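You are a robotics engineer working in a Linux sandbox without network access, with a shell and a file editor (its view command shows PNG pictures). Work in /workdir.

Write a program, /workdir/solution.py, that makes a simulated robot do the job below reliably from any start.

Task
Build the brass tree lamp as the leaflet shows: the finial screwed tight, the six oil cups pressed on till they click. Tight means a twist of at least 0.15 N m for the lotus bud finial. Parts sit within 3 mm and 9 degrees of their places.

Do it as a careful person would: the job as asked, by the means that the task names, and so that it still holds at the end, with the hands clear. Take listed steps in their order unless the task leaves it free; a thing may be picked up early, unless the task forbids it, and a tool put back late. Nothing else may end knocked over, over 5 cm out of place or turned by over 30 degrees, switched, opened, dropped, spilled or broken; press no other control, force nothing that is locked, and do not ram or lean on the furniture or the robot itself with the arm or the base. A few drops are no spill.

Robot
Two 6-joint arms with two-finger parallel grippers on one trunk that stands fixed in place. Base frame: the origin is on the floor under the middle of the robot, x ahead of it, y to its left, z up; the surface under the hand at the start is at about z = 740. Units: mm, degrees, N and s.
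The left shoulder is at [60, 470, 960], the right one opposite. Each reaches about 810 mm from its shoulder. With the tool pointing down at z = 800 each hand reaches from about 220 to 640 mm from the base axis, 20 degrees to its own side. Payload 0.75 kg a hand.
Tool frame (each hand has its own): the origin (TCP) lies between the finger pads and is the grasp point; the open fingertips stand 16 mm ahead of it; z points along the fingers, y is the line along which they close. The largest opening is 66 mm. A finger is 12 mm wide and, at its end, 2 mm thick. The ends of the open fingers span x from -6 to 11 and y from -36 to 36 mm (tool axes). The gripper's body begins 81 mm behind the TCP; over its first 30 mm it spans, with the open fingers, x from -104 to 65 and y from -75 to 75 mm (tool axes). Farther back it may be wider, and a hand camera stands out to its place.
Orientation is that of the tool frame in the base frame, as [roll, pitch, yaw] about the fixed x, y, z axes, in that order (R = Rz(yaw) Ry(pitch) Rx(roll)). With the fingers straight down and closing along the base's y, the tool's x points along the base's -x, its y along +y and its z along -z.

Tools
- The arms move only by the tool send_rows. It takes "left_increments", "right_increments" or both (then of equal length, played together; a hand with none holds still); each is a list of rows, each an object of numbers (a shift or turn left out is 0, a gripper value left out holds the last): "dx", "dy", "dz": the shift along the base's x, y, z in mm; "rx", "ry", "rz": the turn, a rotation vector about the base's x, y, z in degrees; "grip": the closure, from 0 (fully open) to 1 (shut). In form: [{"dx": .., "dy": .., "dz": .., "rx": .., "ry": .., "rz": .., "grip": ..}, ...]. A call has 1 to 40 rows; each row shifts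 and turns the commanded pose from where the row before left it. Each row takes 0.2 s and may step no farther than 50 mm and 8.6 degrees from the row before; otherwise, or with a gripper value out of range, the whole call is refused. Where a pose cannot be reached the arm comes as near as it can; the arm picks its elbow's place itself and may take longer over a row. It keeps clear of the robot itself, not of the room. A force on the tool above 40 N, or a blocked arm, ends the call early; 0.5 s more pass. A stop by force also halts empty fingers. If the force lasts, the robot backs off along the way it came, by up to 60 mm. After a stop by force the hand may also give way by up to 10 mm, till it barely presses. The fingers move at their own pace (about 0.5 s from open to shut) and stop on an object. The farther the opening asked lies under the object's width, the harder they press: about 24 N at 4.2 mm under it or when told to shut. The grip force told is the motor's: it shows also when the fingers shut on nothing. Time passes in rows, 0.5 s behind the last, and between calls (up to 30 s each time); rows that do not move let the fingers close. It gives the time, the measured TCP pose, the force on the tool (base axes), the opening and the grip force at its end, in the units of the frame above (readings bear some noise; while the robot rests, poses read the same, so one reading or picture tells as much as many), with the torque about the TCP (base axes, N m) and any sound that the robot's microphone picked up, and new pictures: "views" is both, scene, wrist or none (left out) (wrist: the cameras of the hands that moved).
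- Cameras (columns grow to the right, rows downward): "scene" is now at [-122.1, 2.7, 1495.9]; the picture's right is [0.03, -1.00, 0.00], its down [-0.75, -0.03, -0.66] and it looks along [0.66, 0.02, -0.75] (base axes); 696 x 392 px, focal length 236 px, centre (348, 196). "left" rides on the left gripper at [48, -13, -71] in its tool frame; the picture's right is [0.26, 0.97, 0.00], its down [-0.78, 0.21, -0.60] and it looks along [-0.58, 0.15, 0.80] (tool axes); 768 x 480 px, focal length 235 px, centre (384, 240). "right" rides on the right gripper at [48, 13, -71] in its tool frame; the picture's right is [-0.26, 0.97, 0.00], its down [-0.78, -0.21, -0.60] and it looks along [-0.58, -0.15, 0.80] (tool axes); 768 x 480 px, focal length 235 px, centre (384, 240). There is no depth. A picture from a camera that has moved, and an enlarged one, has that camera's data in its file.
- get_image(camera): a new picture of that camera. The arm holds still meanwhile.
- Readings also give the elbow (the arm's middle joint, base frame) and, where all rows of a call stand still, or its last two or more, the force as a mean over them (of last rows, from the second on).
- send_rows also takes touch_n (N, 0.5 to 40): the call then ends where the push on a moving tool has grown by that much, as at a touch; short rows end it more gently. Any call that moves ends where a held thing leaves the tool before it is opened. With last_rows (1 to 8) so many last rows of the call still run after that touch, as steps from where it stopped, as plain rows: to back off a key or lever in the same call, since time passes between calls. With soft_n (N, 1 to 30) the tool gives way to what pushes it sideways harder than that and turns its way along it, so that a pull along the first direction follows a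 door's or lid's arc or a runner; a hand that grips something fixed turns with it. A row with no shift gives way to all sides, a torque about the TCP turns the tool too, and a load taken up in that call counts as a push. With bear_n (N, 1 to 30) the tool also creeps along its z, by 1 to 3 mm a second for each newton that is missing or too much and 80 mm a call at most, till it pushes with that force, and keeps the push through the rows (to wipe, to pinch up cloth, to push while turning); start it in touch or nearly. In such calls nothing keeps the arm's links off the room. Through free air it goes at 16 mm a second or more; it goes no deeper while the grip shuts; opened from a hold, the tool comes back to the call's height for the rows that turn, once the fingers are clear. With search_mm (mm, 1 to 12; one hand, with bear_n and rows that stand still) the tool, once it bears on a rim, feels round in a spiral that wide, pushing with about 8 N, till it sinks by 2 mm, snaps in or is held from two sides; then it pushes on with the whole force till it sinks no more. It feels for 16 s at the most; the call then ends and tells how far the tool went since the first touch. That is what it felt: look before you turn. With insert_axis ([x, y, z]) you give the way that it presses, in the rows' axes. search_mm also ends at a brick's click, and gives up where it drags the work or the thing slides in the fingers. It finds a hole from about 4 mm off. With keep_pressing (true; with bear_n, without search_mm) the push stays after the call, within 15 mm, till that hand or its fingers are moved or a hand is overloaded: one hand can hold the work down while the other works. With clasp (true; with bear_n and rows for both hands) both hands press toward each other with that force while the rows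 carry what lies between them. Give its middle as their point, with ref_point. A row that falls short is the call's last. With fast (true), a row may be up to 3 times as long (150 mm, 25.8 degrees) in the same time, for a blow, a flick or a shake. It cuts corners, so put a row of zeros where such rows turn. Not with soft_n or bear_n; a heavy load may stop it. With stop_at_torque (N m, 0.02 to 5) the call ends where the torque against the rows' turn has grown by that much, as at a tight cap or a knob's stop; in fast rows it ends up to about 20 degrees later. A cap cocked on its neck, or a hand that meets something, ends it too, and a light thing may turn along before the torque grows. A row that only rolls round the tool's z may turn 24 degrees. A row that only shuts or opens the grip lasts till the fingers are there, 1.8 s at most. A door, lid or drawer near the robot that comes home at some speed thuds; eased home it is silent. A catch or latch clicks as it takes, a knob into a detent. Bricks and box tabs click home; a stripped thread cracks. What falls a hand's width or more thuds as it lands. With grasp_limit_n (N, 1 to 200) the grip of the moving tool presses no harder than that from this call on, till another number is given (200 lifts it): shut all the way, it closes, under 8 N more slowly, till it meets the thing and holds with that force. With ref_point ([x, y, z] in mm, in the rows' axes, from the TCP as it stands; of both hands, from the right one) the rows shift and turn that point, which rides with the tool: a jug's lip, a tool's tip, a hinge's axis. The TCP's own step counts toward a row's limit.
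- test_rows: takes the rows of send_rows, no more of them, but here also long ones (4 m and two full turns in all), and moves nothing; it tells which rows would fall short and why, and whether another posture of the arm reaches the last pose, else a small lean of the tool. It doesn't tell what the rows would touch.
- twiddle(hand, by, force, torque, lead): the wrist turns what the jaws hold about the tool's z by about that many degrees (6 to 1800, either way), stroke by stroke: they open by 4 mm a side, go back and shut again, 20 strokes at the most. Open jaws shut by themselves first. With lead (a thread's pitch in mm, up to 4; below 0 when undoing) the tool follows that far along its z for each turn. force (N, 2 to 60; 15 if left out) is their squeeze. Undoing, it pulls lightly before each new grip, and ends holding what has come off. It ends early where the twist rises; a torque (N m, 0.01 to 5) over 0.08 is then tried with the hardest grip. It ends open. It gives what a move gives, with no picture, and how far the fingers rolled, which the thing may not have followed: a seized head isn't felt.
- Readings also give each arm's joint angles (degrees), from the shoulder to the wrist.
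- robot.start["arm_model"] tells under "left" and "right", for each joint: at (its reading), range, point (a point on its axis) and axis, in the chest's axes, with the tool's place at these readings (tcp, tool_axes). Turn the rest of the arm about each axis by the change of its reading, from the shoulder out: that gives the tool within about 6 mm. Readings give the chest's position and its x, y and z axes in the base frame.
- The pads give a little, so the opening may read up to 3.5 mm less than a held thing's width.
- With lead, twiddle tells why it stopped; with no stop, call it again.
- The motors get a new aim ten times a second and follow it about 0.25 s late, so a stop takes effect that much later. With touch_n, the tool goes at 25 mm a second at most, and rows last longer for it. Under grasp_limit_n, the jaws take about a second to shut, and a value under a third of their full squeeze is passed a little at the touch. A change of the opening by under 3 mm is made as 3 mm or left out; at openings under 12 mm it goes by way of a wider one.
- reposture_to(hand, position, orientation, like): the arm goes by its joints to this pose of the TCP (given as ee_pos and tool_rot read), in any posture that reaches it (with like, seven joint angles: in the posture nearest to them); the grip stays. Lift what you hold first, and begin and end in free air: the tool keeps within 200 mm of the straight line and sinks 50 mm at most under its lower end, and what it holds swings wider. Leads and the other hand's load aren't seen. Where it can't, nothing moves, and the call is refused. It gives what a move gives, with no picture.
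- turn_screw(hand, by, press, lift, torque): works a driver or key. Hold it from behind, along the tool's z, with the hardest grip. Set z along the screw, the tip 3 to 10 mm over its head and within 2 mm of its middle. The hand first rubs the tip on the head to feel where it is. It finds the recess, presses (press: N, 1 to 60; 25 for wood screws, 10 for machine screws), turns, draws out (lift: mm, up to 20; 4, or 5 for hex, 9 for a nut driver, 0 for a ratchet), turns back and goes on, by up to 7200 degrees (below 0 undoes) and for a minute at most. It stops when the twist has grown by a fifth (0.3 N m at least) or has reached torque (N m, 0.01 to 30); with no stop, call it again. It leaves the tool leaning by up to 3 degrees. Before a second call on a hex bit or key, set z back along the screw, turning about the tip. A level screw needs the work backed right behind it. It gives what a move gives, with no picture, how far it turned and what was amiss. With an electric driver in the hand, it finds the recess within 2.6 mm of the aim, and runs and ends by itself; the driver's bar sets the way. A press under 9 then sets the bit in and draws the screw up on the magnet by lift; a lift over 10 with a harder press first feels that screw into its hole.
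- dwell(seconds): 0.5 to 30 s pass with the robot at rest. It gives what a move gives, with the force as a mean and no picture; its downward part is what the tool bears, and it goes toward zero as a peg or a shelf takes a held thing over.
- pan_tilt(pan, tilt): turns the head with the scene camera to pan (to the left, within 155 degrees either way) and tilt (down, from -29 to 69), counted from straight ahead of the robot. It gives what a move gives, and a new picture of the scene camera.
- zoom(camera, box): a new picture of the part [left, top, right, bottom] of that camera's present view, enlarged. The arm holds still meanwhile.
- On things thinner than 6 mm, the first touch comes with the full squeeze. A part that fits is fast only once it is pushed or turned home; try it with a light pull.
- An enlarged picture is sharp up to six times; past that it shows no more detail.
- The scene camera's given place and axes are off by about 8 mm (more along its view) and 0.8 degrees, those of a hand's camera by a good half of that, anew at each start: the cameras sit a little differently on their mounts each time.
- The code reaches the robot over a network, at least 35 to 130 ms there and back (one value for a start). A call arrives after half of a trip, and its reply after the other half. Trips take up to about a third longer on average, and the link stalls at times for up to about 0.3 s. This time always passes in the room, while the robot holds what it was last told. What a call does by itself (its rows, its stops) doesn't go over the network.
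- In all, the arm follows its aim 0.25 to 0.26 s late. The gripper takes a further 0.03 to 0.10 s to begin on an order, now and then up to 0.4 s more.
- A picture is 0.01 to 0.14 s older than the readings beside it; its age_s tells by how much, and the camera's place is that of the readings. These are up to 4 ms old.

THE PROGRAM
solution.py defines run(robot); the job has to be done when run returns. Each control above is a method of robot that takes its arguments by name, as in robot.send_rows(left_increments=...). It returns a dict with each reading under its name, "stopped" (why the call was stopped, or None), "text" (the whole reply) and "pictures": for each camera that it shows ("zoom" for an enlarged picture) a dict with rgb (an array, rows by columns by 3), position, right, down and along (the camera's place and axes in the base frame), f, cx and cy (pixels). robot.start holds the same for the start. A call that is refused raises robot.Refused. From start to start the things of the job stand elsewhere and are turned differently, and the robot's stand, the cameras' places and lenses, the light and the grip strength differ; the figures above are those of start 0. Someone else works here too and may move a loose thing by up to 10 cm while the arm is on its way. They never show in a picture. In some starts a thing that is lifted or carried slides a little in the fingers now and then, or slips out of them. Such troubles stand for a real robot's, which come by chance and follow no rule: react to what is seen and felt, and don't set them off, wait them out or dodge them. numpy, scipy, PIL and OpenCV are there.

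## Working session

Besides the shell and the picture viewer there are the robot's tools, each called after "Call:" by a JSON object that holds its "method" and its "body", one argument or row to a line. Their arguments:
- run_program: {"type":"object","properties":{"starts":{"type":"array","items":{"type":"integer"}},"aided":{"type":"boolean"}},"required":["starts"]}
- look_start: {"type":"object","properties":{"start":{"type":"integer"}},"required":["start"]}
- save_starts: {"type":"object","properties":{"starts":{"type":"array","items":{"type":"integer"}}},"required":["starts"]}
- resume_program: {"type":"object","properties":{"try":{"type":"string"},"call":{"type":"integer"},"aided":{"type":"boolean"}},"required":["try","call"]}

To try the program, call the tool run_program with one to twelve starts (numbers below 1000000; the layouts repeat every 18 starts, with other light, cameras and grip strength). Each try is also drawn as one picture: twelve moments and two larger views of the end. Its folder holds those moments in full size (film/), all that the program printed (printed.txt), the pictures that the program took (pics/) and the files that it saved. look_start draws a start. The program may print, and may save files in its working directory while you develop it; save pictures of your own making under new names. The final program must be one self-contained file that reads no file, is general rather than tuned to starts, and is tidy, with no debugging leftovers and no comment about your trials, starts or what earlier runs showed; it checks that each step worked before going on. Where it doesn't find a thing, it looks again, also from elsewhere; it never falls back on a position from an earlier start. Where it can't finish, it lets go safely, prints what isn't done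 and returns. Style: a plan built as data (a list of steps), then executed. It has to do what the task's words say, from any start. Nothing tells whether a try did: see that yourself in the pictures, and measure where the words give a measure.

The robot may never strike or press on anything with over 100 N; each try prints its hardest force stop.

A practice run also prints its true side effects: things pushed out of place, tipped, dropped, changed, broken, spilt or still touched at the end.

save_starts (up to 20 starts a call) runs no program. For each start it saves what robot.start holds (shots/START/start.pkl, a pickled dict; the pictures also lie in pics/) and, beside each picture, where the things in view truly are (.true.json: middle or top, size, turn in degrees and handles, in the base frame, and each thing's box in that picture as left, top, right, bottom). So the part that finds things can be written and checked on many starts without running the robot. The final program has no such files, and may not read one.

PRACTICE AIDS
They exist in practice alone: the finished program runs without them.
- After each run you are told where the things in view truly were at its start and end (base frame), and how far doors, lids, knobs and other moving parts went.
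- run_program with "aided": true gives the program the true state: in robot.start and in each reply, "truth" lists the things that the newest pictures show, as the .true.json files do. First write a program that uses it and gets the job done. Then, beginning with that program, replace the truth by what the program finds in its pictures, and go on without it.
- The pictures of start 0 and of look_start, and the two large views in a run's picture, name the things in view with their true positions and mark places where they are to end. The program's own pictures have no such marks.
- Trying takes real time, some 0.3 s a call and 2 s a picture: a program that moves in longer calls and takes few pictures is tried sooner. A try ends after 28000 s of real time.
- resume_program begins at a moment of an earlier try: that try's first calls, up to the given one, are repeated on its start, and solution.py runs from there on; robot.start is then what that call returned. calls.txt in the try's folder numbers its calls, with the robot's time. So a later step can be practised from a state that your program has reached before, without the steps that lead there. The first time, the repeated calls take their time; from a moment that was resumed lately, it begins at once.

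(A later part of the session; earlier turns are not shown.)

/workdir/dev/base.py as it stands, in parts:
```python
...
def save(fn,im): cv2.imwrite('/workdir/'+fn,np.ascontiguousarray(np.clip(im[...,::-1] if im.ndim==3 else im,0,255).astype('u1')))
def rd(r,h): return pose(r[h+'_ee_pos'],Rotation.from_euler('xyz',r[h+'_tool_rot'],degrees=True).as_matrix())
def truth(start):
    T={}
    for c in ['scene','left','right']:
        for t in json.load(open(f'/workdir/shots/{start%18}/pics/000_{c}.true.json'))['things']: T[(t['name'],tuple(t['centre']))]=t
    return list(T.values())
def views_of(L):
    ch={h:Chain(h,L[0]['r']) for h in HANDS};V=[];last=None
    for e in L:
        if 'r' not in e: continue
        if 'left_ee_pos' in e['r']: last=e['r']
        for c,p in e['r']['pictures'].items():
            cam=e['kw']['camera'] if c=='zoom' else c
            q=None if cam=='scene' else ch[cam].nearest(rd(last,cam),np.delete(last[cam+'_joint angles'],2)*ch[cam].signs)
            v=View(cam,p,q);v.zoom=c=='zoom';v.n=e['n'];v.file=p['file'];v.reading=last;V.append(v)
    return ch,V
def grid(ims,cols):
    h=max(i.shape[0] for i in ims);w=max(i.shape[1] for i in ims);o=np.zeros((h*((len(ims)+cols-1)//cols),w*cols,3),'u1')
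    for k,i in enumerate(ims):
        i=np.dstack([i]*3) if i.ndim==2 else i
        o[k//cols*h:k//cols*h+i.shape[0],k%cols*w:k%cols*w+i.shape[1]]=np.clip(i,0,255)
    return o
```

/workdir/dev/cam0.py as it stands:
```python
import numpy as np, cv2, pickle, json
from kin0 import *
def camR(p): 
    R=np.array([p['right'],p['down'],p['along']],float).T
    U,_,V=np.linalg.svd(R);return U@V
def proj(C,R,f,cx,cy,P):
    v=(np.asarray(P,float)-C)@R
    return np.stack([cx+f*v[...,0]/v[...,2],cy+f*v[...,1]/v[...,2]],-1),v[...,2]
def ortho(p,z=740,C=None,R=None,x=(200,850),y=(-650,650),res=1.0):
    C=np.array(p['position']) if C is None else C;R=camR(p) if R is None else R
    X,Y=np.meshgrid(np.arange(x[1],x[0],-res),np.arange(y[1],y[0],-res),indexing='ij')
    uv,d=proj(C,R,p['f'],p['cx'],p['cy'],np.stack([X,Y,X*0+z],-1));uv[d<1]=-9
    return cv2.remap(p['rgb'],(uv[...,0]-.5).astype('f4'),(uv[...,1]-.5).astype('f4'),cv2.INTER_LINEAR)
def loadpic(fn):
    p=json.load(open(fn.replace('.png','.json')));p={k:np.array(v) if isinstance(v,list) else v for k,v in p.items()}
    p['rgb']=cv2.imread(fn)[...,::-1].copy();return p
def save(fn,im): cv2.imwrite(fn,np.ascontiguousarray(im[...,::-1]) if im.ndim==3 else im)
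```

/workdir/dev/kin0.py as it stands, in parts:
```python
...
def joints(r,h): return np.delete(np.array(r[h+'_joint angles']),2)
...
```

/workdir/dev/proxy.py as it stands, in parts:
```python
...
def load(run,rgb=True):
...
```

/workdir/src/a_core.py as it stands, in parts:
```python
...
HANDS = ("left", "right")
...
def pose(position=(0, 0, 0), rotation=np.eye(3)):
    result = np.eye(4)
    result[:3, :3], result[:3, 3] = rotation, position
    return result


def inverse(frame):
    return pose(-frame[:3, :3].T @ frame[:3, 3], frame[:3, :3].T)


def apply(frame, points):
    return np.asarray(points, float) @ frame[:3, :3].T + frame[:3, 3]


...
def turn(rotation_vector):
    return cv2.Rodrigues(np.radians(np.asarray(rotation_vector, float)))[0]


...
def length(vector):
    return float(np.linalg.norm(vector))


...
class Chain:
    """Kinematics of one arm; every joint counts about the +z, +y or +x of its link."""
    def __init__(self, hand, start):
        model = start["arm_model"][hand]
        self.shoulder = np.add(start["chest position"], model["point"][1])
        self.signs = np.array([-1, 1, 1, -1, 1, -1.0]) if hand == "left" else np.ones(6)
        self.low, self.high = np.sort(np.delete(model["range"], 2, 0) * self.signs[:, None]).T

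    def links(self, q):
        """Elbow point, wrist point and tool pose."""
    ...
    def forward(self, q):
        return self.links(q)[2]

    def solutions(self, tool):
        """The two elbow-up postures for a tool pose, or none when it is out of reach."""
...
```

```bash
cd /workdir && sed -i 's/self.shoulder = np.add(start\["chest position"\], model\["point"\]\[1\])/self.shoulder = np.round(np.add(start["chest position"], model["point"][1]))/' src/a_core.py && cat > src/b_views.py <<'E'


# ---------------------------------------------------------------- pictures

TABLE, MAT = 740.0, 749.0
TABLE_AREA = np.array([[220.0, -620.0], [800.0, 620.0]])


class View:
    """A picture with the camera's pose as read (given) and as calibrated (frame)."""

    def __init__(self, camera, picture, q=None, tool=None):
        self.camera, self.q, self.tool = camera, q, tool
        self.rgb = np.ascontiguousarray(picture["rgb"])
        self.size = np.array(self.rgb.shape[1::-1])
        self.focal, self.centre = picture["f"], np.array([picture["cx"], picture["cy"]])
        axes = np.column_stack([picture["right"], picture["down"], picture["along"]])
        self.given = self.frame = pose(picture["position"], Rotation.from_matrix(axes).as_matrix())

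    @property
    def eye(self):
        return self.frame[:3, 3]

    def depth(self, points):
        return (points - self.eye) @ self.frame[:3, 2]

    def project(self, points):
        local = (points - self.eye) @ self.frame[:3, :3]
        return local[..., :2] / np.maximum(local[..., 2:], 1.0) * self.focal + self.centre

    def rays(self, pixels):
        flat = (pixels - self.centre) / self.focal
        return flat @ self.frame[:3, :2].T + self.frame[:3, 2]

    def hit(self, pixels, height):
        """Where the rays through these pixels meet a level plane."""
        rays = self.rays(pixels)
        return self.eye + rays * ((height - self.eye[2]) / rays[..., 2])[..., None]

    def inside(self, pixels, margin=0):
        return np.all((pixels >= margin) & (pixels <= self.size - margin), axis=-1)

    def sample(self, image, pixels):
        spots = (pixels - 0.5).astype(np.float32)
        return cv2.remap(image, spots[..., 0], spots[..., 1], cv2.INTER_LINEAR)


def table_points(step, height):
    rows, columns = np.indices(((TABLE_AREA[1] - TABLE_AREA[0]) / step).astype(int))
    return np.dstack([TABLE_AREA[0, 0] + rows * step, TABLE_AREA[0, 1] + columns * step,
                      np.full(rows.shape, height)])


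def top_view(views, points, coarsest):
    """Colours of the table at a grid of points, blended from the views that show them sharply enough."""
    step = length(points[0, 1, :2] - points[0, 0, :2])
    total, weight = np.zeros(points.shape, np.float32), np.zeros(points.shape[:2], np.float32)
    for view in views:
        pixels = view.project(points)
        offset = points - view.eye
        grain = np.linalg.norm(offset, axis=-1) * view.depth(points) / -offset[..., 2] / view.focal
        good = view.inside(pixels, 2) & (grain > 0) & (grain < coarsest)
        if good.any():
            blur = max(0.3, 0.4 * step / np.median(grain[good]))
            colours = view.sample(cv2.GaussianBlur(view.rgb.astype(np.float32), (0, 0), blur), pixels)
            fade = good * np.minimum(pixels, view.size - pixels).min(axis=-1).astype(np.float32)
            total += colours * fade[..., None]
            weight += fade
    return total / np.maximum(weight, 1e-6)[..., None]


def shares(rgb):
    """Red, green and blue as shares of their sum, and that sum."""
    rgb = rgb.astype(np.float32) + 1
    total = rgb.sum(axis=-1)
    return rgb[..., 0] / total, rgb[..., 1] / total, rgb[..., 2] / total, total


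def grown(mask, pixels):
    size = 2 * int(round(pixels)) + 1
    return cv2.dilate(mask.astype(np.uint8), cv2.getStructuringElement(cv2.MORPH_ELLIPSE, (size, size))) > 0
E
sed -i 's/v=View(cam,p,q);/v=View(cam,p,q,None if q is None else rd(last,cam));/' dev/base.py
cat > dev/t2.py <<'E'
from base import *
# colour statistics over the 18 layouts: mat, wood, brass, fingers
ims=[]
for s in range(18):
    r=pickle.load(open(f'/workdir/shots/{s}/start.pkl','rb'))
    for c in ['scene','left']:
        im=r['pictures'][c]['rgb']
        ims.append(cv2.resize(im[100:300,170:520] if c=='scene' else im,(220,130),interpolation=cv2.INTER_AREA))
save('m.png',grid(ims,6))
E
cd dev && python3 t2.py
```

```text
(no output)
```

View /workdir/m.png

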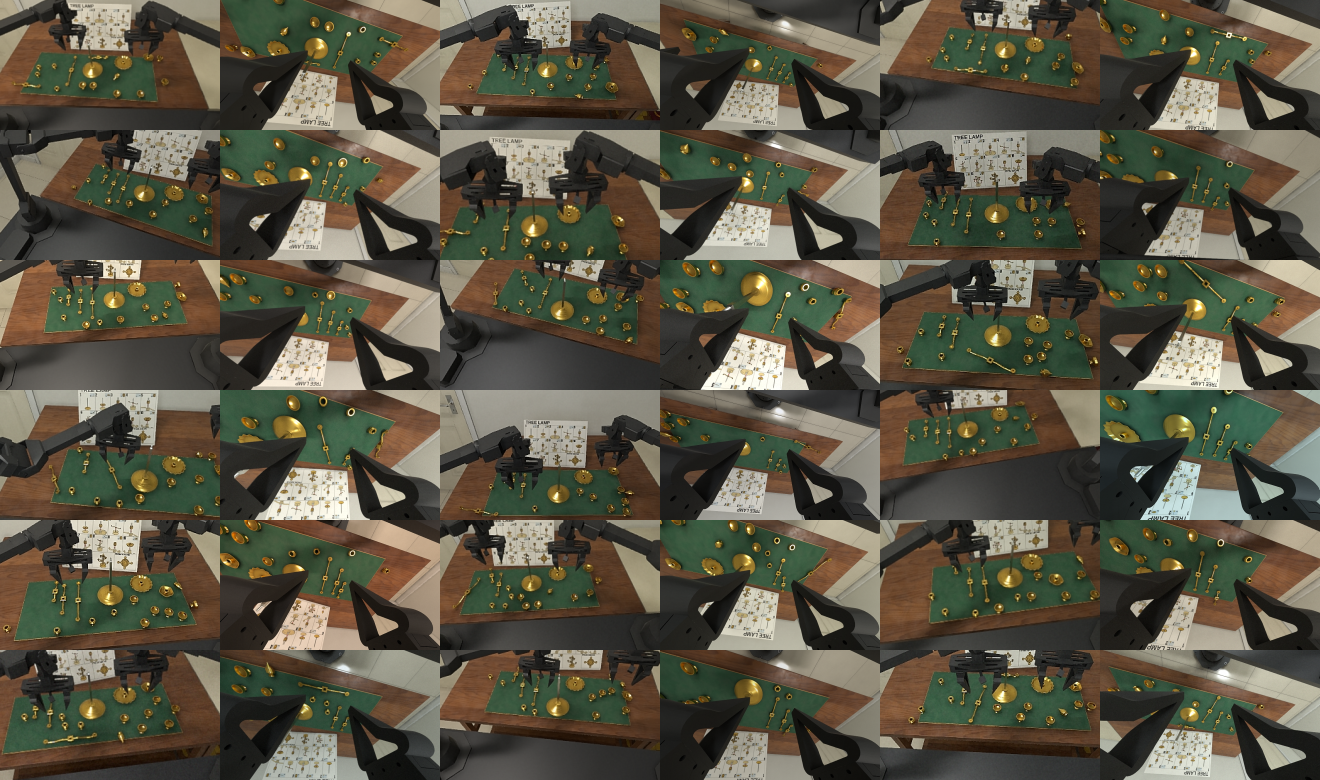

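```bash
cd /workdir && cat > dev/t2.py <<'E'
from base import *
ims=[]
for s in range(18):
    r=pickle.load(open(f'/workdir/shots/{s}/start.pkl','rb'));row=[]
    for c in ['scene','left','right']:
        im=cv2.GaussianBlur(r['pictures'][c]['rgb'].astype('f4'),(0,0),1)+2
        u=np.log(im[...,0]/im[...,1]);v=np.log(im[...,2]/im[...,1]);g=im[...,1]
        m=(u<-.3)&(g>30);w=(u>.25)&(v>-.7)&(g>30);k=(g<50)&(abs(u)<.25)&(abs(v)<.25)
        row.append(np.r_[np.median(u[m]),np.median(v[m]),np.median(g[m]),np.median(u[w])-np.median(u[m]),np.median(v[w])-np.median(v[m])])
        if s in(0,5,11,12) :
            H=np.histogram2d(v[g>25],u[g>25],bins=200,range=[[-2,.5],[-1.25,1.25]])[0];ims.append(np.log1p(H)*30)
    print(s,*row)
save('m.png',grid(ims,6))
E
cd dev && python3 t2.py
```

```text
0 [-0.37 -0.35 82.04  0.78 -0.07] [-0.37 -0.36 83.38  0.77 -0.03] [-0.35 -0.37 90.85  0.78 -0.09]
1 [-0.41 -0.3  81.96  0.78 -0.08] [-0.4  -0.34 77.21  0.78 -0.06] [-0.38 -0.34 82.68  0.78 -0.05]
2 [-0.4  -0.32 79.35  0.78 -0.07] [-0.4  -0.34 84.93  0.77 -0.04] [-0.42 -0.31 75.87  0.8  -0.07]
3 [-0.41 -0.32 70.94  0.8  -0.07] [-0.39 -0.32 90.24  0.76 -0.03] [-0.38 -0.34 83.14  0.79 -0.07]
4 [-0.38 -0.34 76.26  0.79 -0.07] [-0.41 -0.3  85.62  0.77 -0.05] [-0.36 -0.31 80.63  0.78 -0.05]
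5 [-0.43 -0.31 66.67  0.81 -0.08] [-0.42 -0.33 72.12  0.79 -0.04] [-0.41 -0.33 87.83  0.77 -0.04]
6 [-0.36 -0.35 95.71  0.76 -0.07] [-0.37 -0.32 85.06  0.77 -0.05] [-0.41 -0.34 62.02  0.83 -0.11]
7 [-0.4  -0.31 75.18  0.79 -0.07] [-0.39 -0.3  91.32  0.75 -0.01] [-0.43 -0.28 92.93  0.78 -0.07]
8 [-0.44 -0.32 75.51  0.8  -0.07] [-0.4  -0.33 89.06  0.75 -0.01] [-0.41 -0.3  95.85  0.77 -0.06]
9 [-0.43 -0.31 80.67  0.79 -0.07] [-0.4  -0.3  90.49  0.76 -0.01] [-0.37 -0.35 85.25  0.8  -0.09]
10 [-0.4  -0.31 70.86  0.8  -0.08] [-0.42 -0.28 77.88  0.8  -0.06] [ -0.34  -0.33 109.64   0.77  -0.08]
11 [-0.4  -0.32 78.34  0.79 -0.07] [-0.56 -0.24 92.14  0.82 -0.08] [-0.41 -0.31 84.45  0.8  -0.09]
12 [-0.39 -0.32 86.2   0.78 -0.06] [-0.32 -0.38 83.86  0.79 -0.02] [-0.38 -0.32 87.86  0.78 -0.07]
13 [-0.39 -0.34 78.28  0.79 -0.07] [-0.4  -0.33 87.59  0.77 -0.04] [-0.34 -0.39 88.05  0.78 -0.06]
14 [-0.41 -0.35 76.63  0.79 -0.07] [-0.38 -0.34 76.43  0.78 -0.03] [-0.37 -0.36 79.04  0.79 -0.09]
15 [-0.4  -0.3  78.97  0.79 -0.07] [-0.47 -0.28 69.22  0.81 -0.05] [-0.43 -0.28 76.07  0.78 -0.05]
16 [-0.38 -0.33 79.41  0.79 -0.07] [-0.42 -0.32 70.12  0.8  -0.04] [-0.38 -0.33 73.4   0.78 -0.04]
17 [-0.42 -0.3  87.68  0.79 -0.07] [-0.44 -0.29 91.36  0.77 -0.05] [-0.46 -0.23 88.94  0.78 -0.05]
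```

View /workdir/m.png

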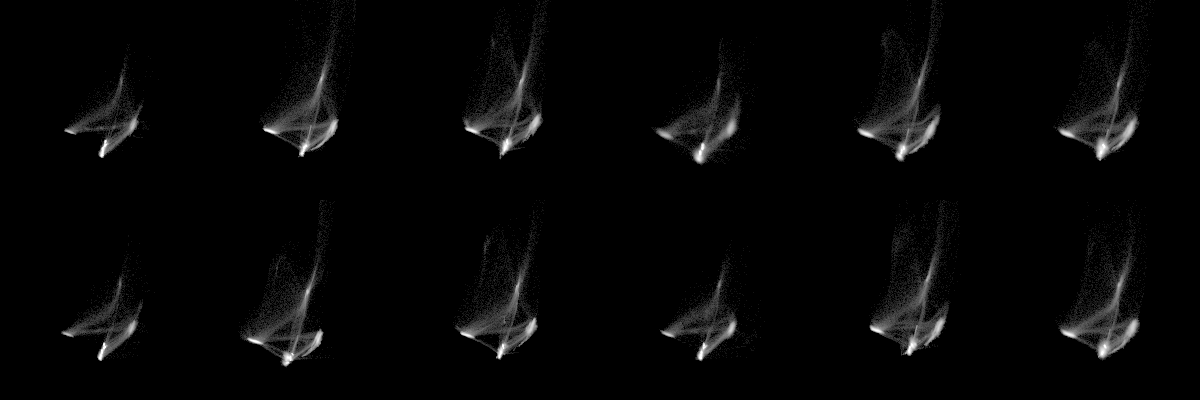

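```bash
cd /workdir && python3 - <<'E'
s=open('src/b_views.py').read()
a=s.index('def shares');b=s.index('def grown')
s=s[:a]+'''def tints(rgb):
    """Logarithms of red over green and of blue over green."""
    logs = np.log(rgb.astype(np.float32) + 2)
    return logs[..., 0] - logs[..., 1], logs[..., 2] - logs[..., 1]


def white_balance(pictures):
    """Gains that give the felt of the mat the same colour in every camera."""
    pixels = np.concatenate([cv2.blur(rgb, (3, 3))[::3, ::3].reshape(-1, 3) for rgb in pictures])
    red, blue = tints(pixels)
    felt = (red < -0.2) & (blue > -0.6) & (pixels[:, 1] > 35)
    if felt.sum() < 100:
        return np.ones(3, np.float32)
    return np.exp([-0.4 - np.median(red[felt]), 0, -0.32 - np.median(blue[felt])]).astype(np.float32)


def felt_and_wood(rgb):
    red, blue = tints(rgb)
    plain = (blue > -0.62) & (rgb[..., 1] > 20)
    return plain & (red < -0.22), plain & (red > 0.17) & (red > -0.65 * blue)


'''+s[b:]
s=s.replace('''    def __init__(self, camera, picture, q=None, tool=None):
        self.camera, self.q, self.tool = camera, q, tool
        self.rgb = np.ascontiguousarray(picture["rgb"])''','''    def __init__(self, camera, picture, gains, q=None):
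        self.camera, self.q = camera, q
        self.rgb = np.ascontiguousarray(picture["rgb"]) * gains''').replace('view.rgb.astype(np.float32)','view.rgb')
open('src/b_views.py','w').write(s)
s=open('dev/base.py').read()
s=s.replace("V=[];last=None","V=[];last=None;gains={c:white_balance([p['rgb']]) for c,p in L[0]['r']['pictures'].items()}").replace("v=View(cam,p,q,None if q is None else rd(last,cam));","v=View(cam,p,gains[cam],q);")
open('dev/base.py','w').write(s)
E
cat > src/c_calibration.py <<'E'


# ---------------------------------------------------------------- calibration
# The joints read a little off and the cameras sit a little off their mounts. Both are found by
# laying the hand cameras' pictures of the table over those of the scene camera.

JOINT_DOUBT = np.array([1.5, 1.0, 1.0, 3.0, 3.0, 3.0])
MOUNT_DOUBT = np.array([5.0, 5.0, 7.0, 0.6, 0.6, 0.6])
MATCH_LEVELS = (  # mm a pixel, pixels a patch, pixels searched, what is compared
    (6.0, 24, 12, "colour"), (4.0, 24, 5, "colour"), (2.5, 24, 3, "colour"),
    (1.5, 28, 4, "grain"), (1.2, 32, 2, "grain"))


def nudge(values):
    return pose(values[:3], turn(values[3:]))


def smooth(image, sigma):
    return cv2.GaussianBlur(image.astype(np.float32), (0, 0), sigma)


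def match_image(rgb, kind, allowed):
    """What is compared in a top view, without its slow changes, and where that is valid."""
    felt, wood = felt_and_wood(rgb)
    if kind == "colour":
        red, blue = tints(rgb)
        valid, image = ~grown((np.abs(red) < 0.17) & (blue > -0.25), 1), felt
    else:
        valid, image = allowed & ~grown(~cv2.medianBlur(np.uint8(felt | wood), 3).astype(bool), 4), \
            np.log(rgb.sum(axis=-1) + 10)
    fine, coarse = [smooth(image * valid, sigma) / (smooth(valid, sigma) + 1e-4) for sigma in (0.9, 4)]
    return (fine - coarse) * valid, valid


def patch_shifts(image, valid, reference, reference_valid, patch, reach):
    """For patches of a top view: their middle, their shift to the reference, and its weight."""
    usable = valid & ~grown(~reference_valid, min(reach, 2))
    image = image * usable
    share = cv2.blur(usable.astype(np.float32), (patch, patch), anchor=(0, 0))
    energy = image ** 2
    for row in range(reach, image.shape[0] - patch - reach, patch * 2 // 3):
        for column in range(reach, image.shape[1] - patch - reach, patch * 2 // 3):
            window = np.s_[row:row + patch, column:column + patch]
            if share[row, column] < 0.4 or energy[window].mean() < 1e-5:
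                continue
            around = reference[row - reach:row + patch + reach, column - reach:column + patch + reach]
            norm = cv2.matchTemplate(around ** 2, usable[window].astype(np.float32), cv2.TM_CCORR)
            score = cv2.matchTemplate(around, image[window], cv2.TM_CCORR)
            score /= np.sqrt(np.maximum(norm, 1e-4) * energy[window].sum())
            i, j = np.unravel_index(score.argmax(), score.shape)
            if score[i, j] < 0.6 or not (0 < i < 2 * reach and 0 < j < 2 * reach):
                continue
            s = score[i - 1:i + 2, j - 1:j + 2].astype(float)
            cross = (s[0, 2] + s[2, 0] - s[0, 0] - s[2, 2]) / 4
            sharp, axes = np.linalg.eigh([[2 * s[1, 1] - s[0, 1] - s[2, 1], cross],
                                          [cross, 2 * s[1, 1] - s[1, 0] - s[1, 2]]])
            slope = np.array([s[2, 1] - s[0, 1], s[1, 2] - s[1, 0]]) / 2
            shift = np.array([i, j]) - reach + axes @ (slope @ axes / np.maximum(sharp, 0.02))
            weight = np.sqrt(np.maximum(sharp - 0.02, 0) * 30 / (1.1 - s[1, 1]))[:, None] * axes.T
            middle = np.indices((patch, patch)).reshape(2, -1) @ energy[window].ravel() / energy[window].sum()
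            yield (middle + [row, column]).round().astype(int), shift, weight


class Calibration:
    """Offsets of the joints and of the three cameras."""

    def __init__(self, chains):
        self.chains = chains
        self.joints = {hand: np.zeros(6) for hand in HANDS}
        self.mounts = {camera: np.zeros(6) for camera in HANDS + ("scene",)}

    def tool(self, hand, q):
        """The tool's true pose at these joint readings."""
        return self.chains[hand].forward(q + self.joints[hand])

    def correct(self, view):
        view.frame = view.given @ nudge(self.mounts[view.camera])
        if view.camera in HANDS:
            view.tool = self.tool(view.camera, view.q)
            view.frame = view.tool @ inverse(self.chains[view.camera].forward(view.q)) @ view.frame
        return view

    def fit(self, scene_views, hand_views):
        """Returns, for each hand, how many of its pictures agree closely with the scene camera's."""
        for step, patch, reach, kind in MATCH_LEVELS:
            points = table_points(step, MAT)
            allowed = np.ones(points.shape[:2], bool)
            if kind == "grain":
                mat = cv2.fillConvexPoly(np.zeros(allowed.shape, np.uint8), cv2.boxPoints(
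                    mat_box(top_view(scene_views, points, 4 * step))).round().astype(int), 1) > 0
                points[..., 2] = np.where(mat, MAT, TABLE)
                allowed = ~(grown(mat, 12 / step) & grown(~mat, 6 / step))
            reference = match_image(top_view(scene_views, points, 4 * step), kind, allowed)
            matches = []
            for view in hand_views:
                image = match_image(top_view([view], points, 2.2 * step), kind, allowed)
                found = list(patch_shifts(*image, *reference, patch, reach))
                if found:
                    cells, shifts, weights = map(np.array, zip(*found))
                    spots = points[cells[:, 0], cells[:, 1]]
                    there = spots + np.pad(shifts * step, ((0, 0), (0, 1)))
                    matches.append((view, view.project(spots), scene_views[0].project(there),
                                    spots[:, 2], weights / step))
            misses = self.solve(scene_views[0], matches, kind == "grain")
            for view in scene_views + hand_views:
                self.correct(view)
            if DEBUG: print(step,kind,[len(m) for m in misses],np.median(np.concatenate(misses)),np.mean(np.concatenate(misses)<2),*self.joints.values(),*self.mounts.values(),sep='\n  ' if DEBUG>1 else ' ')
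        return {hand: sum(match[0].camera == hand and (miss < 2).sum() >= 5
                          for match, miss in zip(matches, misses)) for hand in HANDS}

    def solve(self, scene, matches, fine):
        unknowns = list(self.joints.values()) + list(self.mounts.values())
        doubt = np.concatenate([JOINT_DOUBT] * 2 + [MOUNT_DOUBT] * 2 + [MOUNT_DOUBT * 1.5])

        def misses(values):
            for unknown, six in zip(unknowns, values.reshape(-1, 6)):
                unknown[:] = six
            self.correct(scene)
            return [np.einsum("nij,nj->ni", weights, (self.correct(view).hit(pixels, heights)
                                                      - scene.hit(scene_pixels, heights))[:, :2])
                    for view, pixels, scene_pixels, heights, weights in matches]

        values = np.concatenate(unknowns)
        for tolerance in (30, 15, 8, 5, 3, 2, 2) if not fine else (5, 3, 2, 2):
            miss = np.concatenate(misses(values))
            slopes = np.dstack([np.concatenate(misses(values + 0.01 * one)) - miss
                                for one in np.eye(len(values))]) / 0.01
            trust = (0.3 if fine else 0.03) / (1 + (miss ** 2).sum(axis=1) / tolerance ** 2) ** 2
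            normal = np.einsum("n,nia,nib->ab", trust, slopes, slopes, optimize=True) + np.diag(doubt ** -2)
            pull = np.einsum("n,nia,ni->a", trust, slopes, miss, optimize=True) + values / doubt ** 2
            values = values - np.linalg.solve(normal, pull)
        return [np.linalg.norm(miss, axis=1) for miss in misses(values)]


def mat_box(top):
    """The rectangle round the felt in a top view."""
    felt = cv2.morphologyEx(np.uint8(felt_and_wood(top)[0]), cv2.MORPH_OPEN, np.ones((5, 5)))
    _, labels, stats, _ = cv2.connectedComponentsWithStats(felt)
    return cv2.minAreaRect(cv2.findNonZero(np.uint8(labels == 1 + stats[1:, cv2.CC_STAT_AREA].argmax())))
DEBUG=0
E
cat > dev/t1.py <<'E'
from base import *
import base
base.DEBUG=1
for run in sys.argv[1:]:
    L=load(run);ch,V=views_of(L)
    S=[v for v in V if v.camera=='scene' and v.zoom];H=[v for v in V if v.camera!='scene' and v.n>0]
    c=Calibration(ch);t=time.time();print(c.fit(S,H),time.time()-t)
    pickle.dump((c.joints,c.mounts),open(f'/workdir/runs/{run}/cal.pkl','wb'))
E
cd dev && python3 t1.py 007_start5 007_start16
```

```text
6.0 colour [3, 3, 1, 1, 2, 2, 17, 16, 19, 15, 16, 12, 10, 10, 5, 6, 3, 2, 10, 11, 11, 10] 2.83014547407896 0.41621621621621624 [ 0.29 -0.03  0.19 -0.84 -0.13 -1.23] [-0.18  0.15  0.1   0.5   0.26 -1.53] [ 1.29 -1.91 -3.97  0.13  0.07 -0.03] [-0.63  0.84 -1.59 -0.2   0.05 -0.03] [-0.87  0.01  6.1  -0.01 -0.32  0.27]
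4.0 colour [6, 7, 8, 9, 6, 12, 47, 50, 55, 54, 39, 44, 16, 24, 19, 10, 15, 7, 30, 34, 30, 25] 3.0001480434436587 0.3619744058500914 [ 0.32  0.06 -0.05 -0.92 -0.   -1.51] [-0.29  0.17 -0.16  0.64  0.49 -1.53] [-0.02 -2.05 -6.05 -0.15  0.05 -0.04] [ 0.01  1.53 -1.42 -0.13  0.04 -0.05] [-0.85 -2.53 10.12 -0.01 -0.37  0.36]
2.5 colour [7, 10, 6, 13, 10, 11, 62, 78, 83, 81, 46, 37, 21, 8, 9, 3, 14, 12, 33, 32, 23, 19] 2.816831033495457 0.42071197411003236 [ 0.32  0.11 -0.1  -0.91  0.1  -1.77] [-0.28 -0.03 -0.02  0.66  0.44 -1.66] [-0.11 -0.65 -8.42 -0.3   0.14  0.02] [-0.12  1.24 -1.57 -0.19  0.09 -0.01] [-0.07 -4.93  7.39 -0.12 -0.48  0.46]
1.5 grain [65, 45, 60, 50, 65, 85, 124, 95, 95, 111, 129, 116, 143, 87, 33, 11, 38, 31, 86, 60, 65, 74] 0.9018310144485111 0.8237410071942446 [ 0.41  0.04 -0.08 -1.01  0.08 -1.82] [-0.28  0.16 -0.45  0.74  0.51 -2.21] [ 0.68  0.69 -8.66 -0.18 -0.01  0.16] [-1.36  2.33 -1.35 -0.17  0.1   0.26] [ 1.56 -1.01  8.73  0.27 -0.65  0.27]
1.2 grain [71, 47, 43, 47, 69, 43, 70, 50, 78, 80, 117, 107, 139, 114, 23, 19, 35, 30, 75, 68, 67, 59] 0.7587044673757471 0.8980013783597519 [ 0.36  0.05 -0.15 -0.99  0.08 -1.74] [-0.33  0.12 -0.42  0.75  0.5  -2.28] [ 0.85  0.52 -8.66 -0.19  0.02  0.09] [-1.29  2.26 -1.41 -0.18  0.06  0.29] [ 1.72 -0.68  8.82  0.31 -0.63  0.31]
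{'left': np.int64(11), 'right': np.int64(10)} 14.606805086135864
6.0 colour [3, 3, 1, 1, 1, 1, 17, 17, 18, 15, 15, 13, 7, 9, 9, 8, 3, 3, 5, 10, 8, 13] 3.293286674210573 0.31666666666666665 [0.21 0.41 0.34 0.1  0.63 0.06] [-0.5   0.6   0.44  1.36  0.53 -0.17] [-0.08 -0.28 -0.03 -0.09 -0.01 -0.  ] [-2.56 -1.73  2.89  0.19 -0.26 -0.16] [-0.11  0.09  0.35 -0.08 -0.    0.23]
4.0 colour [5, 3, 3, 8, 5, 11, 44, 52, 57, 59, 38, 48, 9, 22, 10, 10, 13, 14, 18, 31, 19, 29] 4.345599943506185 0.24015748031496062 [0.44 0.26 0.45 0.06 0.81 0.12] [-0.62  0.21  0.33  1.69  0.86 -0.38] [-2.93  0.38 -1.39 -0.26  0.09  0.12] [-3.57 -2.07  6.72  0.29 -0.39 -0.25] [ 0.11 -3.3  -3.97 -0.12 -0.04 -0.09]
2.5 colour [8, 2, 3, 2, 6, 10, 51, 69, 70, 90, 39, 50, 9, 16, 11, 4, 6, 11, 24, 43, 15, 25] 3.0911597806035243 0.36879432624113473 [ 0.17  0.17  0.41  0.17  0.9  -0.41] [-0.51 -0.06  0.5   1.69  0.61 -0.59] [-2.89 -1.13 -2.04 -0.51  0.07  0.07] [-4.9  -2.37 10.14  0.31 -0.28 -0.16] [ 1.5  -4.54 -2.77 -0.15 -0.13 -0.35]
1.5 grain [40, 57, 55, 53, 95, 99, 139, 197, 116, 172, 96, 147, 92, 119, 5, 17, 32, 22, 65, 96, 76, 89] 1.2199468032037544 0.7104843001596594 [ 0.05 -0.23  0.65  0.15  0.93 -0.37] [-0.57 -0.43  0.82  1.76  0.54 -0.78] [-3.44 -0.98 -2.31 -0.57  0.11  0.05] [-5.13 -2.45 12.64  0.43 -0.19 -0.15] [-3.33  8.7  -2.31  0.65  0.13 -0.25]
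1.2 grain [52, 75, 48, 47, 97, 82, 156, 177, 137, 161, 133, 146, 172, 158, 30, 20, 49, 42, 102, 108, 77, 72] 1.007532873672586 0.811303129378795 [ 0.03 -0.36  0.74  0.15  0.9  -0.41] [-0.54 -0.49  0.87  1.77  0.52 -0.7 ] [-3.59 -1.02 -2.17 -0.55  0.11  0.1 ] [-4.93 -2.57 12.74  0.43 -0.19 -0.21] [-1.94 10.22 -2.21  0.74  0.06 -0.24]
{'left': np.int64(10), 'right': np.int64(11)} 13.440696239471436
```

```bash
cd /workdir/dev && ls; python3 fit0.py 005_start5 2>&1 | head -12; python3 t1.py 007_start3 007_start10 | grep -v colour; python3 -c "
from base import *
for t in truth(5): print(t)
" | cut -c1-330
```

```text
005_start1_ba.pkl
005_start1_tracks.pkl
005_start5_ba.pkl
005_start5_tracks.pkl
__pycache__
ba0.py
base.py
calposes.py
cam0.py
exp1.py
fit0.py
fr0.py
kin0.py
proxy.py
sfm0.py
t1.py
t2.py
005_start5 [] 31 chi2 2150 rms [0.43 0.38 0.62 0.04 0.05 0.07]
    mp [ 4.   -1.21 -8.92] [-0.62 -2.04 -3.96]
    mr [-0.18 -0.06 -0.13] [-0.14 -0.15 -0.14]
    off [-0.4  -0.25 -0.04  1.05  0.22  1.62] [-0.33 -0.16 -0.41  0.72  0.54 -1.91]
005_start5 ['grav'] 43 chi2 2004 rms [0.45 0.39 0.67 0.06 0.06 0.06]
    mp [ 3.85 -1.25 -8.34] [-0.31 -2.04 -4.16]
    mr [-0.18 -0.04  0.03] [-0.13 -0.19 -0.14]
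    off [-0.42 -0.4   0.12  1.05  0.17  1.78] [-0.29 -0.01 -0.38  0.73  0.61 -1.92]
    grav [ 0.    0.01 -0.    0.22  0.06  1.41] [ 0.   -0.   -0.02  0.16 -0.11 -1.4 ]
005_start5 ['sg'] 43 chi2 2054 rms [0.4  0.38 0.63 0.05 0.05 0.06]
005_start5 ['dir'] 43 chi2 1787 rms [0.47 0.42 0.59 0.05 0.06 0.06]
005_start5 ['gain'] 43 chi2 2021 rms [0.44 0.4  0.61 0.05 0.06 0.07]
1.5 grain [76, 54, 31, 120, 100, 219, 100, 177, 83, 171, 121, 150, 12, 3, 1, 1, 22, 135, 77, 15, 36] 0.9542943936171653 0.8280516431924883 [-0.75 -0.29  0.66  1.27 -1.   -2.13] [-0.1  -0.11  0.19 -0.34  1.   -2.63] [-5.16 -2.75  0.3  -0.02  0.31  0.32] [ 5.74  0.14  8.28 -0.18  0.11 -0.08] [-1.17 -1.15  0.83  0.25  0.09  0.12]
1.2 grain [91, 50, 71, 59, 101, 79, 138, 58, 142, 84, 148, 90, 154, 114, 37, 32, 55, 50, 127, 58, 78, 48] 0.8578751500883283 0.8315450643776824 [-0.78 -0.3   0.65  1.33 -1.02 -2.1 ] [-0.12 -0.08  0.16 -0.35  1.01 -2.61] [-5.   -2.28  0.13  0.03  0.31  0.26] [ 5.65  0.26  8.25 -0.18  0.12 -0.07] [-0.37 -1.51  0.61  0.24  0.06  0.14]
{'left': np.int64(10), 'right': np.int64(11)} 13.710057973861694
1.5 grain [62, 68, 59, 68, 72, 118, 165, 225, 133, 201, 126, 193, 92, 180, 5, 51, 32, 47, 120, 137, 43, 91] 0.8600645831555511 0.8444055944055944 [ 0.77  0.21 -0.38 -1.69  0.05  1.95] [ 0.51  0.07 -0.19 -1.42 -0.65 -3.19] [ 3.69 -3.06 -4.7  -0.44  0.19  0.2 ] [ 0.74 -0.52 -1.8  -0.52 -0.05 -0.09] [ 8.81 -5.91  4.54 -0.95 -0.24  0.11]
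1.2 grain [78, 85, 53, 56, 61, 100, 80, 177, 91, 194, 100, 171, 158, 162, 42, 48, 33, 44, 100, 144, 51, 67] 0.7883704517249939 0.863961813842482 [ 0.8   0.19 -0.35 -1.7   0.04  1.85] [ 0.54  0.06 -0.21 -1.43 -0.66 -3.13] [ 3.85 -2.97 -4.76 -0.44  0.12  0.28] [ 0.56 -0.53 -1.7  -0.51 -0.   -0.12] [ 8.76 -5.69  4.54 -0.93 -0.24  0.09]
{'left': np.int64(11), 'right': np.int64(11)} 13.601374626159668
{'name': 'tree lamp foot', 'centre': [529.0, 3.0, 864.0], 'size': [126.0, 126.0, 230.0], 'yaw': -111.0, 'tilt': 0, 'foot_top_z': [749.0, 979.0], 'box': [458, 205, 500, 256]}
{'name': 'brass drip plate', 'centre': [590.0, -155.0, 758.0], 'size': [112.0, 112.0, 18.0], 'yaw': -90.0, 'tilt': 0, 'foot_top_z': [749.0, 767.0], 'box': [380, 247, 441, 292]}
{'name': 'brass spacer bead', 'centre': [579.0, 367.0, 762.0], 'size': [27.0, 27.0, 26.0], 'yaw': 76.0, 'tilt': 0, 'foot_top_z': [749.0, 775.0]}
{'name': 'long cross arm', 'centre': [510.0, 145.0, 761.0], 'size': [227.0, 24.0, 25.0], 'yaw': 0.0, 'tilt': 0, 'foot_top_z': [749.0, 774.0], 'box': [575, 124, 628, 259]}
{'name': 'brass spacer bead', 'centre': [454.0, 306.0, 762.0], 'size': [27.0, 27.0, 26.0], 'yaw': -139.0, 'tilt': 0, 'foot_top_z': [749.0, 775.0], 'box': [717, 129, 764, 153]}
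{'name': 'middle cross arm', 'centre': [525.0, 215.0, 761.0], 'size': [179.0, 24.0, 25.0], 'yaw': 0.0, 'tilt': 0, 'foot_top_z': [749.0, 774.0], 'box': [646, 142, 676, 175]}
{'name': 'brass spacer bead', 'centre': [497.0, 360.0, 762.0], 'size': [27.0, 27.0, 26.0], 'yaw': -101.0, 'tilt': 0, 'foot_top_z': [749.0, 775.0], 'box': [745, 152, 768, 162]}
{'name': 'short cross arm', 'centre': [605.0, 294.0, 761.0], 'size': [131.0, 24.0, 25.0], 'yaw': 179.0, 'tilt': 0, 'foot_top_z': [749.0, 774.0]}
{'name': 'brass spacer bead', 'centre': [349.0, 269.0, 762.0], 'size': [27.0, 27.0, 26.0], 'yaw': 77.0, 'tilt': 0, 'foot_top_z': [749.0, 775.0], 'box': [733, 33, 768, 65]}
{'name': 'brass top bowl', 'centre': [584.0, -285.0, 757.0], 'size': [68.0, 68.0, 16.0], 'yaw': 18.0, 'tilt': 0, 'foot_top_z': [749.0, 765.0], 'box': [327, 266, 362, 292]}
{'name': 'lotus bud finial', 'centre': [584.0, -368.0, 762.0], 'size': [27.0, 27.0, 46.0], 'yaw': -72.0, 'tilt': 90, 'foot_top_z': [749.0, 776.0], 'box': [304, 278, 317, 294]}
{'name': 'brass oil cup', 'centre': [416.0, -393.0, 755.0], 'size': [38.0, 36.0, 27.0], 'yaw': 0.0, 'tilt': 68, 'foot_top_z': [733.0, 777.0], 'box': [234, 207, 261, 231]}
{'name': 'brass oil cup', 'centre': [466.0, -262.0, 762.0], 'size': [38.0, 36.0, 27.0], 'yaw': 42.0, 'tilt': 0, 'foot_top_z': [749.0, 776.0], 'box': [321, 219, 345, 243]}
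{'name': 'brass oil cup', 'centre': [473.0, -402.0, 754.0], 'size': [38.0, 36.0, 27.0], 'yaw': -101.0, 'tilt': 0, 'foot_top_z': [740.0, 767.0]}
{'name': 'brass oil cup', 'centre': [468.0, -189.0, 762.0], 'size': [38.0, 36.0, 27.0], 'yaw': -30.0, 'tilt': 0, 'foot_top_z': [749.0, 776.0], 'box': [365, 212, 389, 236]}
{'name': 'brass oil cup', 'centre': [389.0, -17.0, 762.0], 'size': [38.0, 36.0, 27.0], 'yaw': -154.0, 'tilt': 0, 'foot_top_z': [749.0, 776.0], 'box': [475, 133, 507, 165]}
```

```bash
cd /workdir/dev && cat > lag0.py <<'E'
from base import *
def axes_of(ch,q):
    base=turn(Z*q[0]);e,w,T=ch.links(q);fo=base@turn(Y*(q[1]+q[2]-90));f4=fo@turn(X*q[3])
    return np.array([Z,base[:,1],base[:,1],fo[:,0],f4[:,1],T[:3,2]]),np.array([ch.shoulder,ch.shoulder,e,w,w,w]),T
def grav(ch,q):
    A,O,T=axes_of(ch,q);s,_,e,w,_,_=O
    ms=[(1,.8,s+(e-s)*.7),(2,.32,e+(w-e)*.35),(3,.41,e+(w-e)*.83),(4,.12,w+T[:3,2]*45),(5,.25,w+T[:3,2]*60),(5,.6,apply(T,[-24,0,-95]))]
    return np.array([sum(np.cross((c-O[j])/1000,[0,0,-9.81*m])@A[j] for k,m,c in ms if k>=j) for j in range(6)])
if __name__=='__main__':
  D=[]
  for run in ['007_start5','007_start3','007_start10','007_start16']:
    L=load(run,False)
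    for h in HANDS:
        ch=Chain(h,L[0]['r']);T=rd(L[0]['r'],h);q=ch.solutions(T)[0];recs=[];hist=[T]
        for e in L[1:]:
            if e['name']!='send_rows': continue
            for r in e['kw'][h+'_increments']:
                T=pose(T[:3,3]+[r.get(k,0) for k in('dx','dy','dz')],turn([r.get(k,0) for k in('rx','ry','rz')])@T[:3,:3])
            qn=ch.solutions(rd(e['r'],h))[0];recs.append((T,qn,np.tanh((qn-q)/3),grav(ch,qn)));q=qn
        D.append((ch,recs))
  def res(x,show=False):
    k,b,bg,c=x[:24].reshape(4,6);out=[]
    for (ch,recs),o in zip(D,x[24:].reshape(-1,6)):
        for T,q,d,g in recs:
            qc=ch.solutions(pose(T[:3,3]+o[:3],T[:3,:3]@turn(o[3:])))[0]
            out.append(q-qc-(k*g-(b+bg*abs(g))*d+c*0))
    return np.r_[np.ravel(out),x*.01]
  r=least_squares(res,np.zeros(24+6*len(D)),loss='soft_l1',f_scale=.3);print(r.x.reshape(-1,6));R=res(r.x)[:-len(r.x)].reshape(len(D),-1,6);print(np.sqrt((R**2).mean(1)));print(np.c_[R[0],R[2],[r[3] for r in D[0][1]]])
E
python3 lag0.py
```

```text
[[  0.     0.17   0.09   0.51   0.21  14.57]
 [  0.17   0.42   0.41   0.2    0.3    0.28]
 [ -0.     0.09   0.01  -0.01  -0.19 -20.55]
 [ -0.    -0.     0.    -0.     0.    -0.  ]
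 [  0.82  -0.22   8.11   0.79  -0.88   0.04]
 [  0.18  -0.2    7.94  -0.89  -0.74  -0.13]
 [  0.23   0.22   7.1    0.73  -0.67  -0.08]
 [ -0.27  -0.38   7.46  -0.85  -0.64  -0.1 ]
 [  0.24   0.69   8.28   1.18  -0.65   0.09]
 [ -0.45  -0.18   7.88  -0.65  -1.03  -0.01]
 [  0.13  -0.25   9.75   1.02  -0.86  -0.04]
 [ -0.39  -1.4    6.38  -0.79  -0.68   0.1 ]]
[[0.15 0.15 0.25 0.15 0.27 0.23]
 [0.17 0.17 0.2  0.13 0.21 0.3 ]
 [0.15 0.23 0.26 0.2  0.24 0.14]
 [0.2  0.1  0.2  0.11 0.12 0.34]
 [0.15 0.22 0.21 0.16 0.13 0.16]
 [0.13 0.23 0.27 0.2  0.21 0.25]
 [0.15 0.32 0.33 0.18 0.12 0.21]
 [0.17 0.21 0.43 0.17 0.31 0.22]]
[[-0.25  0.1   0.15  0.2  -0.17 -0.26 -0.38  0.12  0.14  0.13 -0.09 -0.18  0.    2.67  4.31  0.02  0.14 -0.  ]
 [-0.09 -0.01 -0.17 -0.03  0.32 -0.19 -0.01  0.3  -0.41 -0.12  0.06 -0.04  0.    2.81  3.39  0.08 -0.1  -0.  ]
 [ 0.09  0.17 -0.02  0.23 -0.17 -0.19 -0.16 -0.52  0.33  0.06 -0.29  0.16  0.    5.26  2.71 -0.28 -0.6   0.  ]
 [-0.02 -0.01  0.23  0.14 -0.26 -0.1  -0.11 -0.36  0.35  0.17  0.04 -0.02  0.    9.46  4.17 -0.68  0.05  0.  ]
 [ 0.09 -0.14 -0.21 -0.14  0.17 -0.03  0.07  0.11 -0.33  0.08  0.21  0.16  0.    8.87  4.04  0.12 -0.08  0.  ]
 [-0.03  0.12 -0.27  0.08  0.4   0.23  0.02  0.06  0.13 -0.03 -0.35  0.05  0.    7.15  4.42  0.07  0.25 -0.  ]
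 [ 0.1   0.33 -0.5  -0.01  0.57  0.23 -0.2   0.02  0.36 -0.34 -0.29  0.11  0.    4.63  4.33  0.2   0.17 -0.  ]
 [-0.04  0.14 -0.08 -0.04 -0.07 -0.05  0.   -0.19  0.07  0.13  0.1  -0.12  0.    7.98  3.73 -0.11 -0.01 -0.  ]
 [ 0.14 -0.09  0.46 -0.1  -0.42  0.47  0.02  0.11 -0.13 -0.11  0.09  0.03  0.    9.58  3.59  0.65 -0.38 -0.  ]
 [-0.02  0.06 -0.04 -0.32  0.17  0.05 -0.    0.02 -0.24  0.51  0.3  -0.26  0.    8.03  3.45  0.38 -0.37 -0.01]
 [-0.12  0.21 -0.28  0.08  0.06 -0.1  -0.25 -0.03  0.26  0.01 -0.24 -0.06  0.    5.03  3.77  0.02  0.27 -0.  ]
 [ 0.09 -0.14  0.15 -0.13  0.01 -0.13  0.1  -0.07  0.2  -0.17 -0.05  0.23  0.    2.8   2.7   0.45 -0.46 -0.  ]
 [ 0.37 -0.11  0.   -0.12  0.08  0.41 -0.02 -0.35 -0.08  0.01  0.47 -0.08  0.    2.64  4.3   0.03  0.13 -0.  ]]
```

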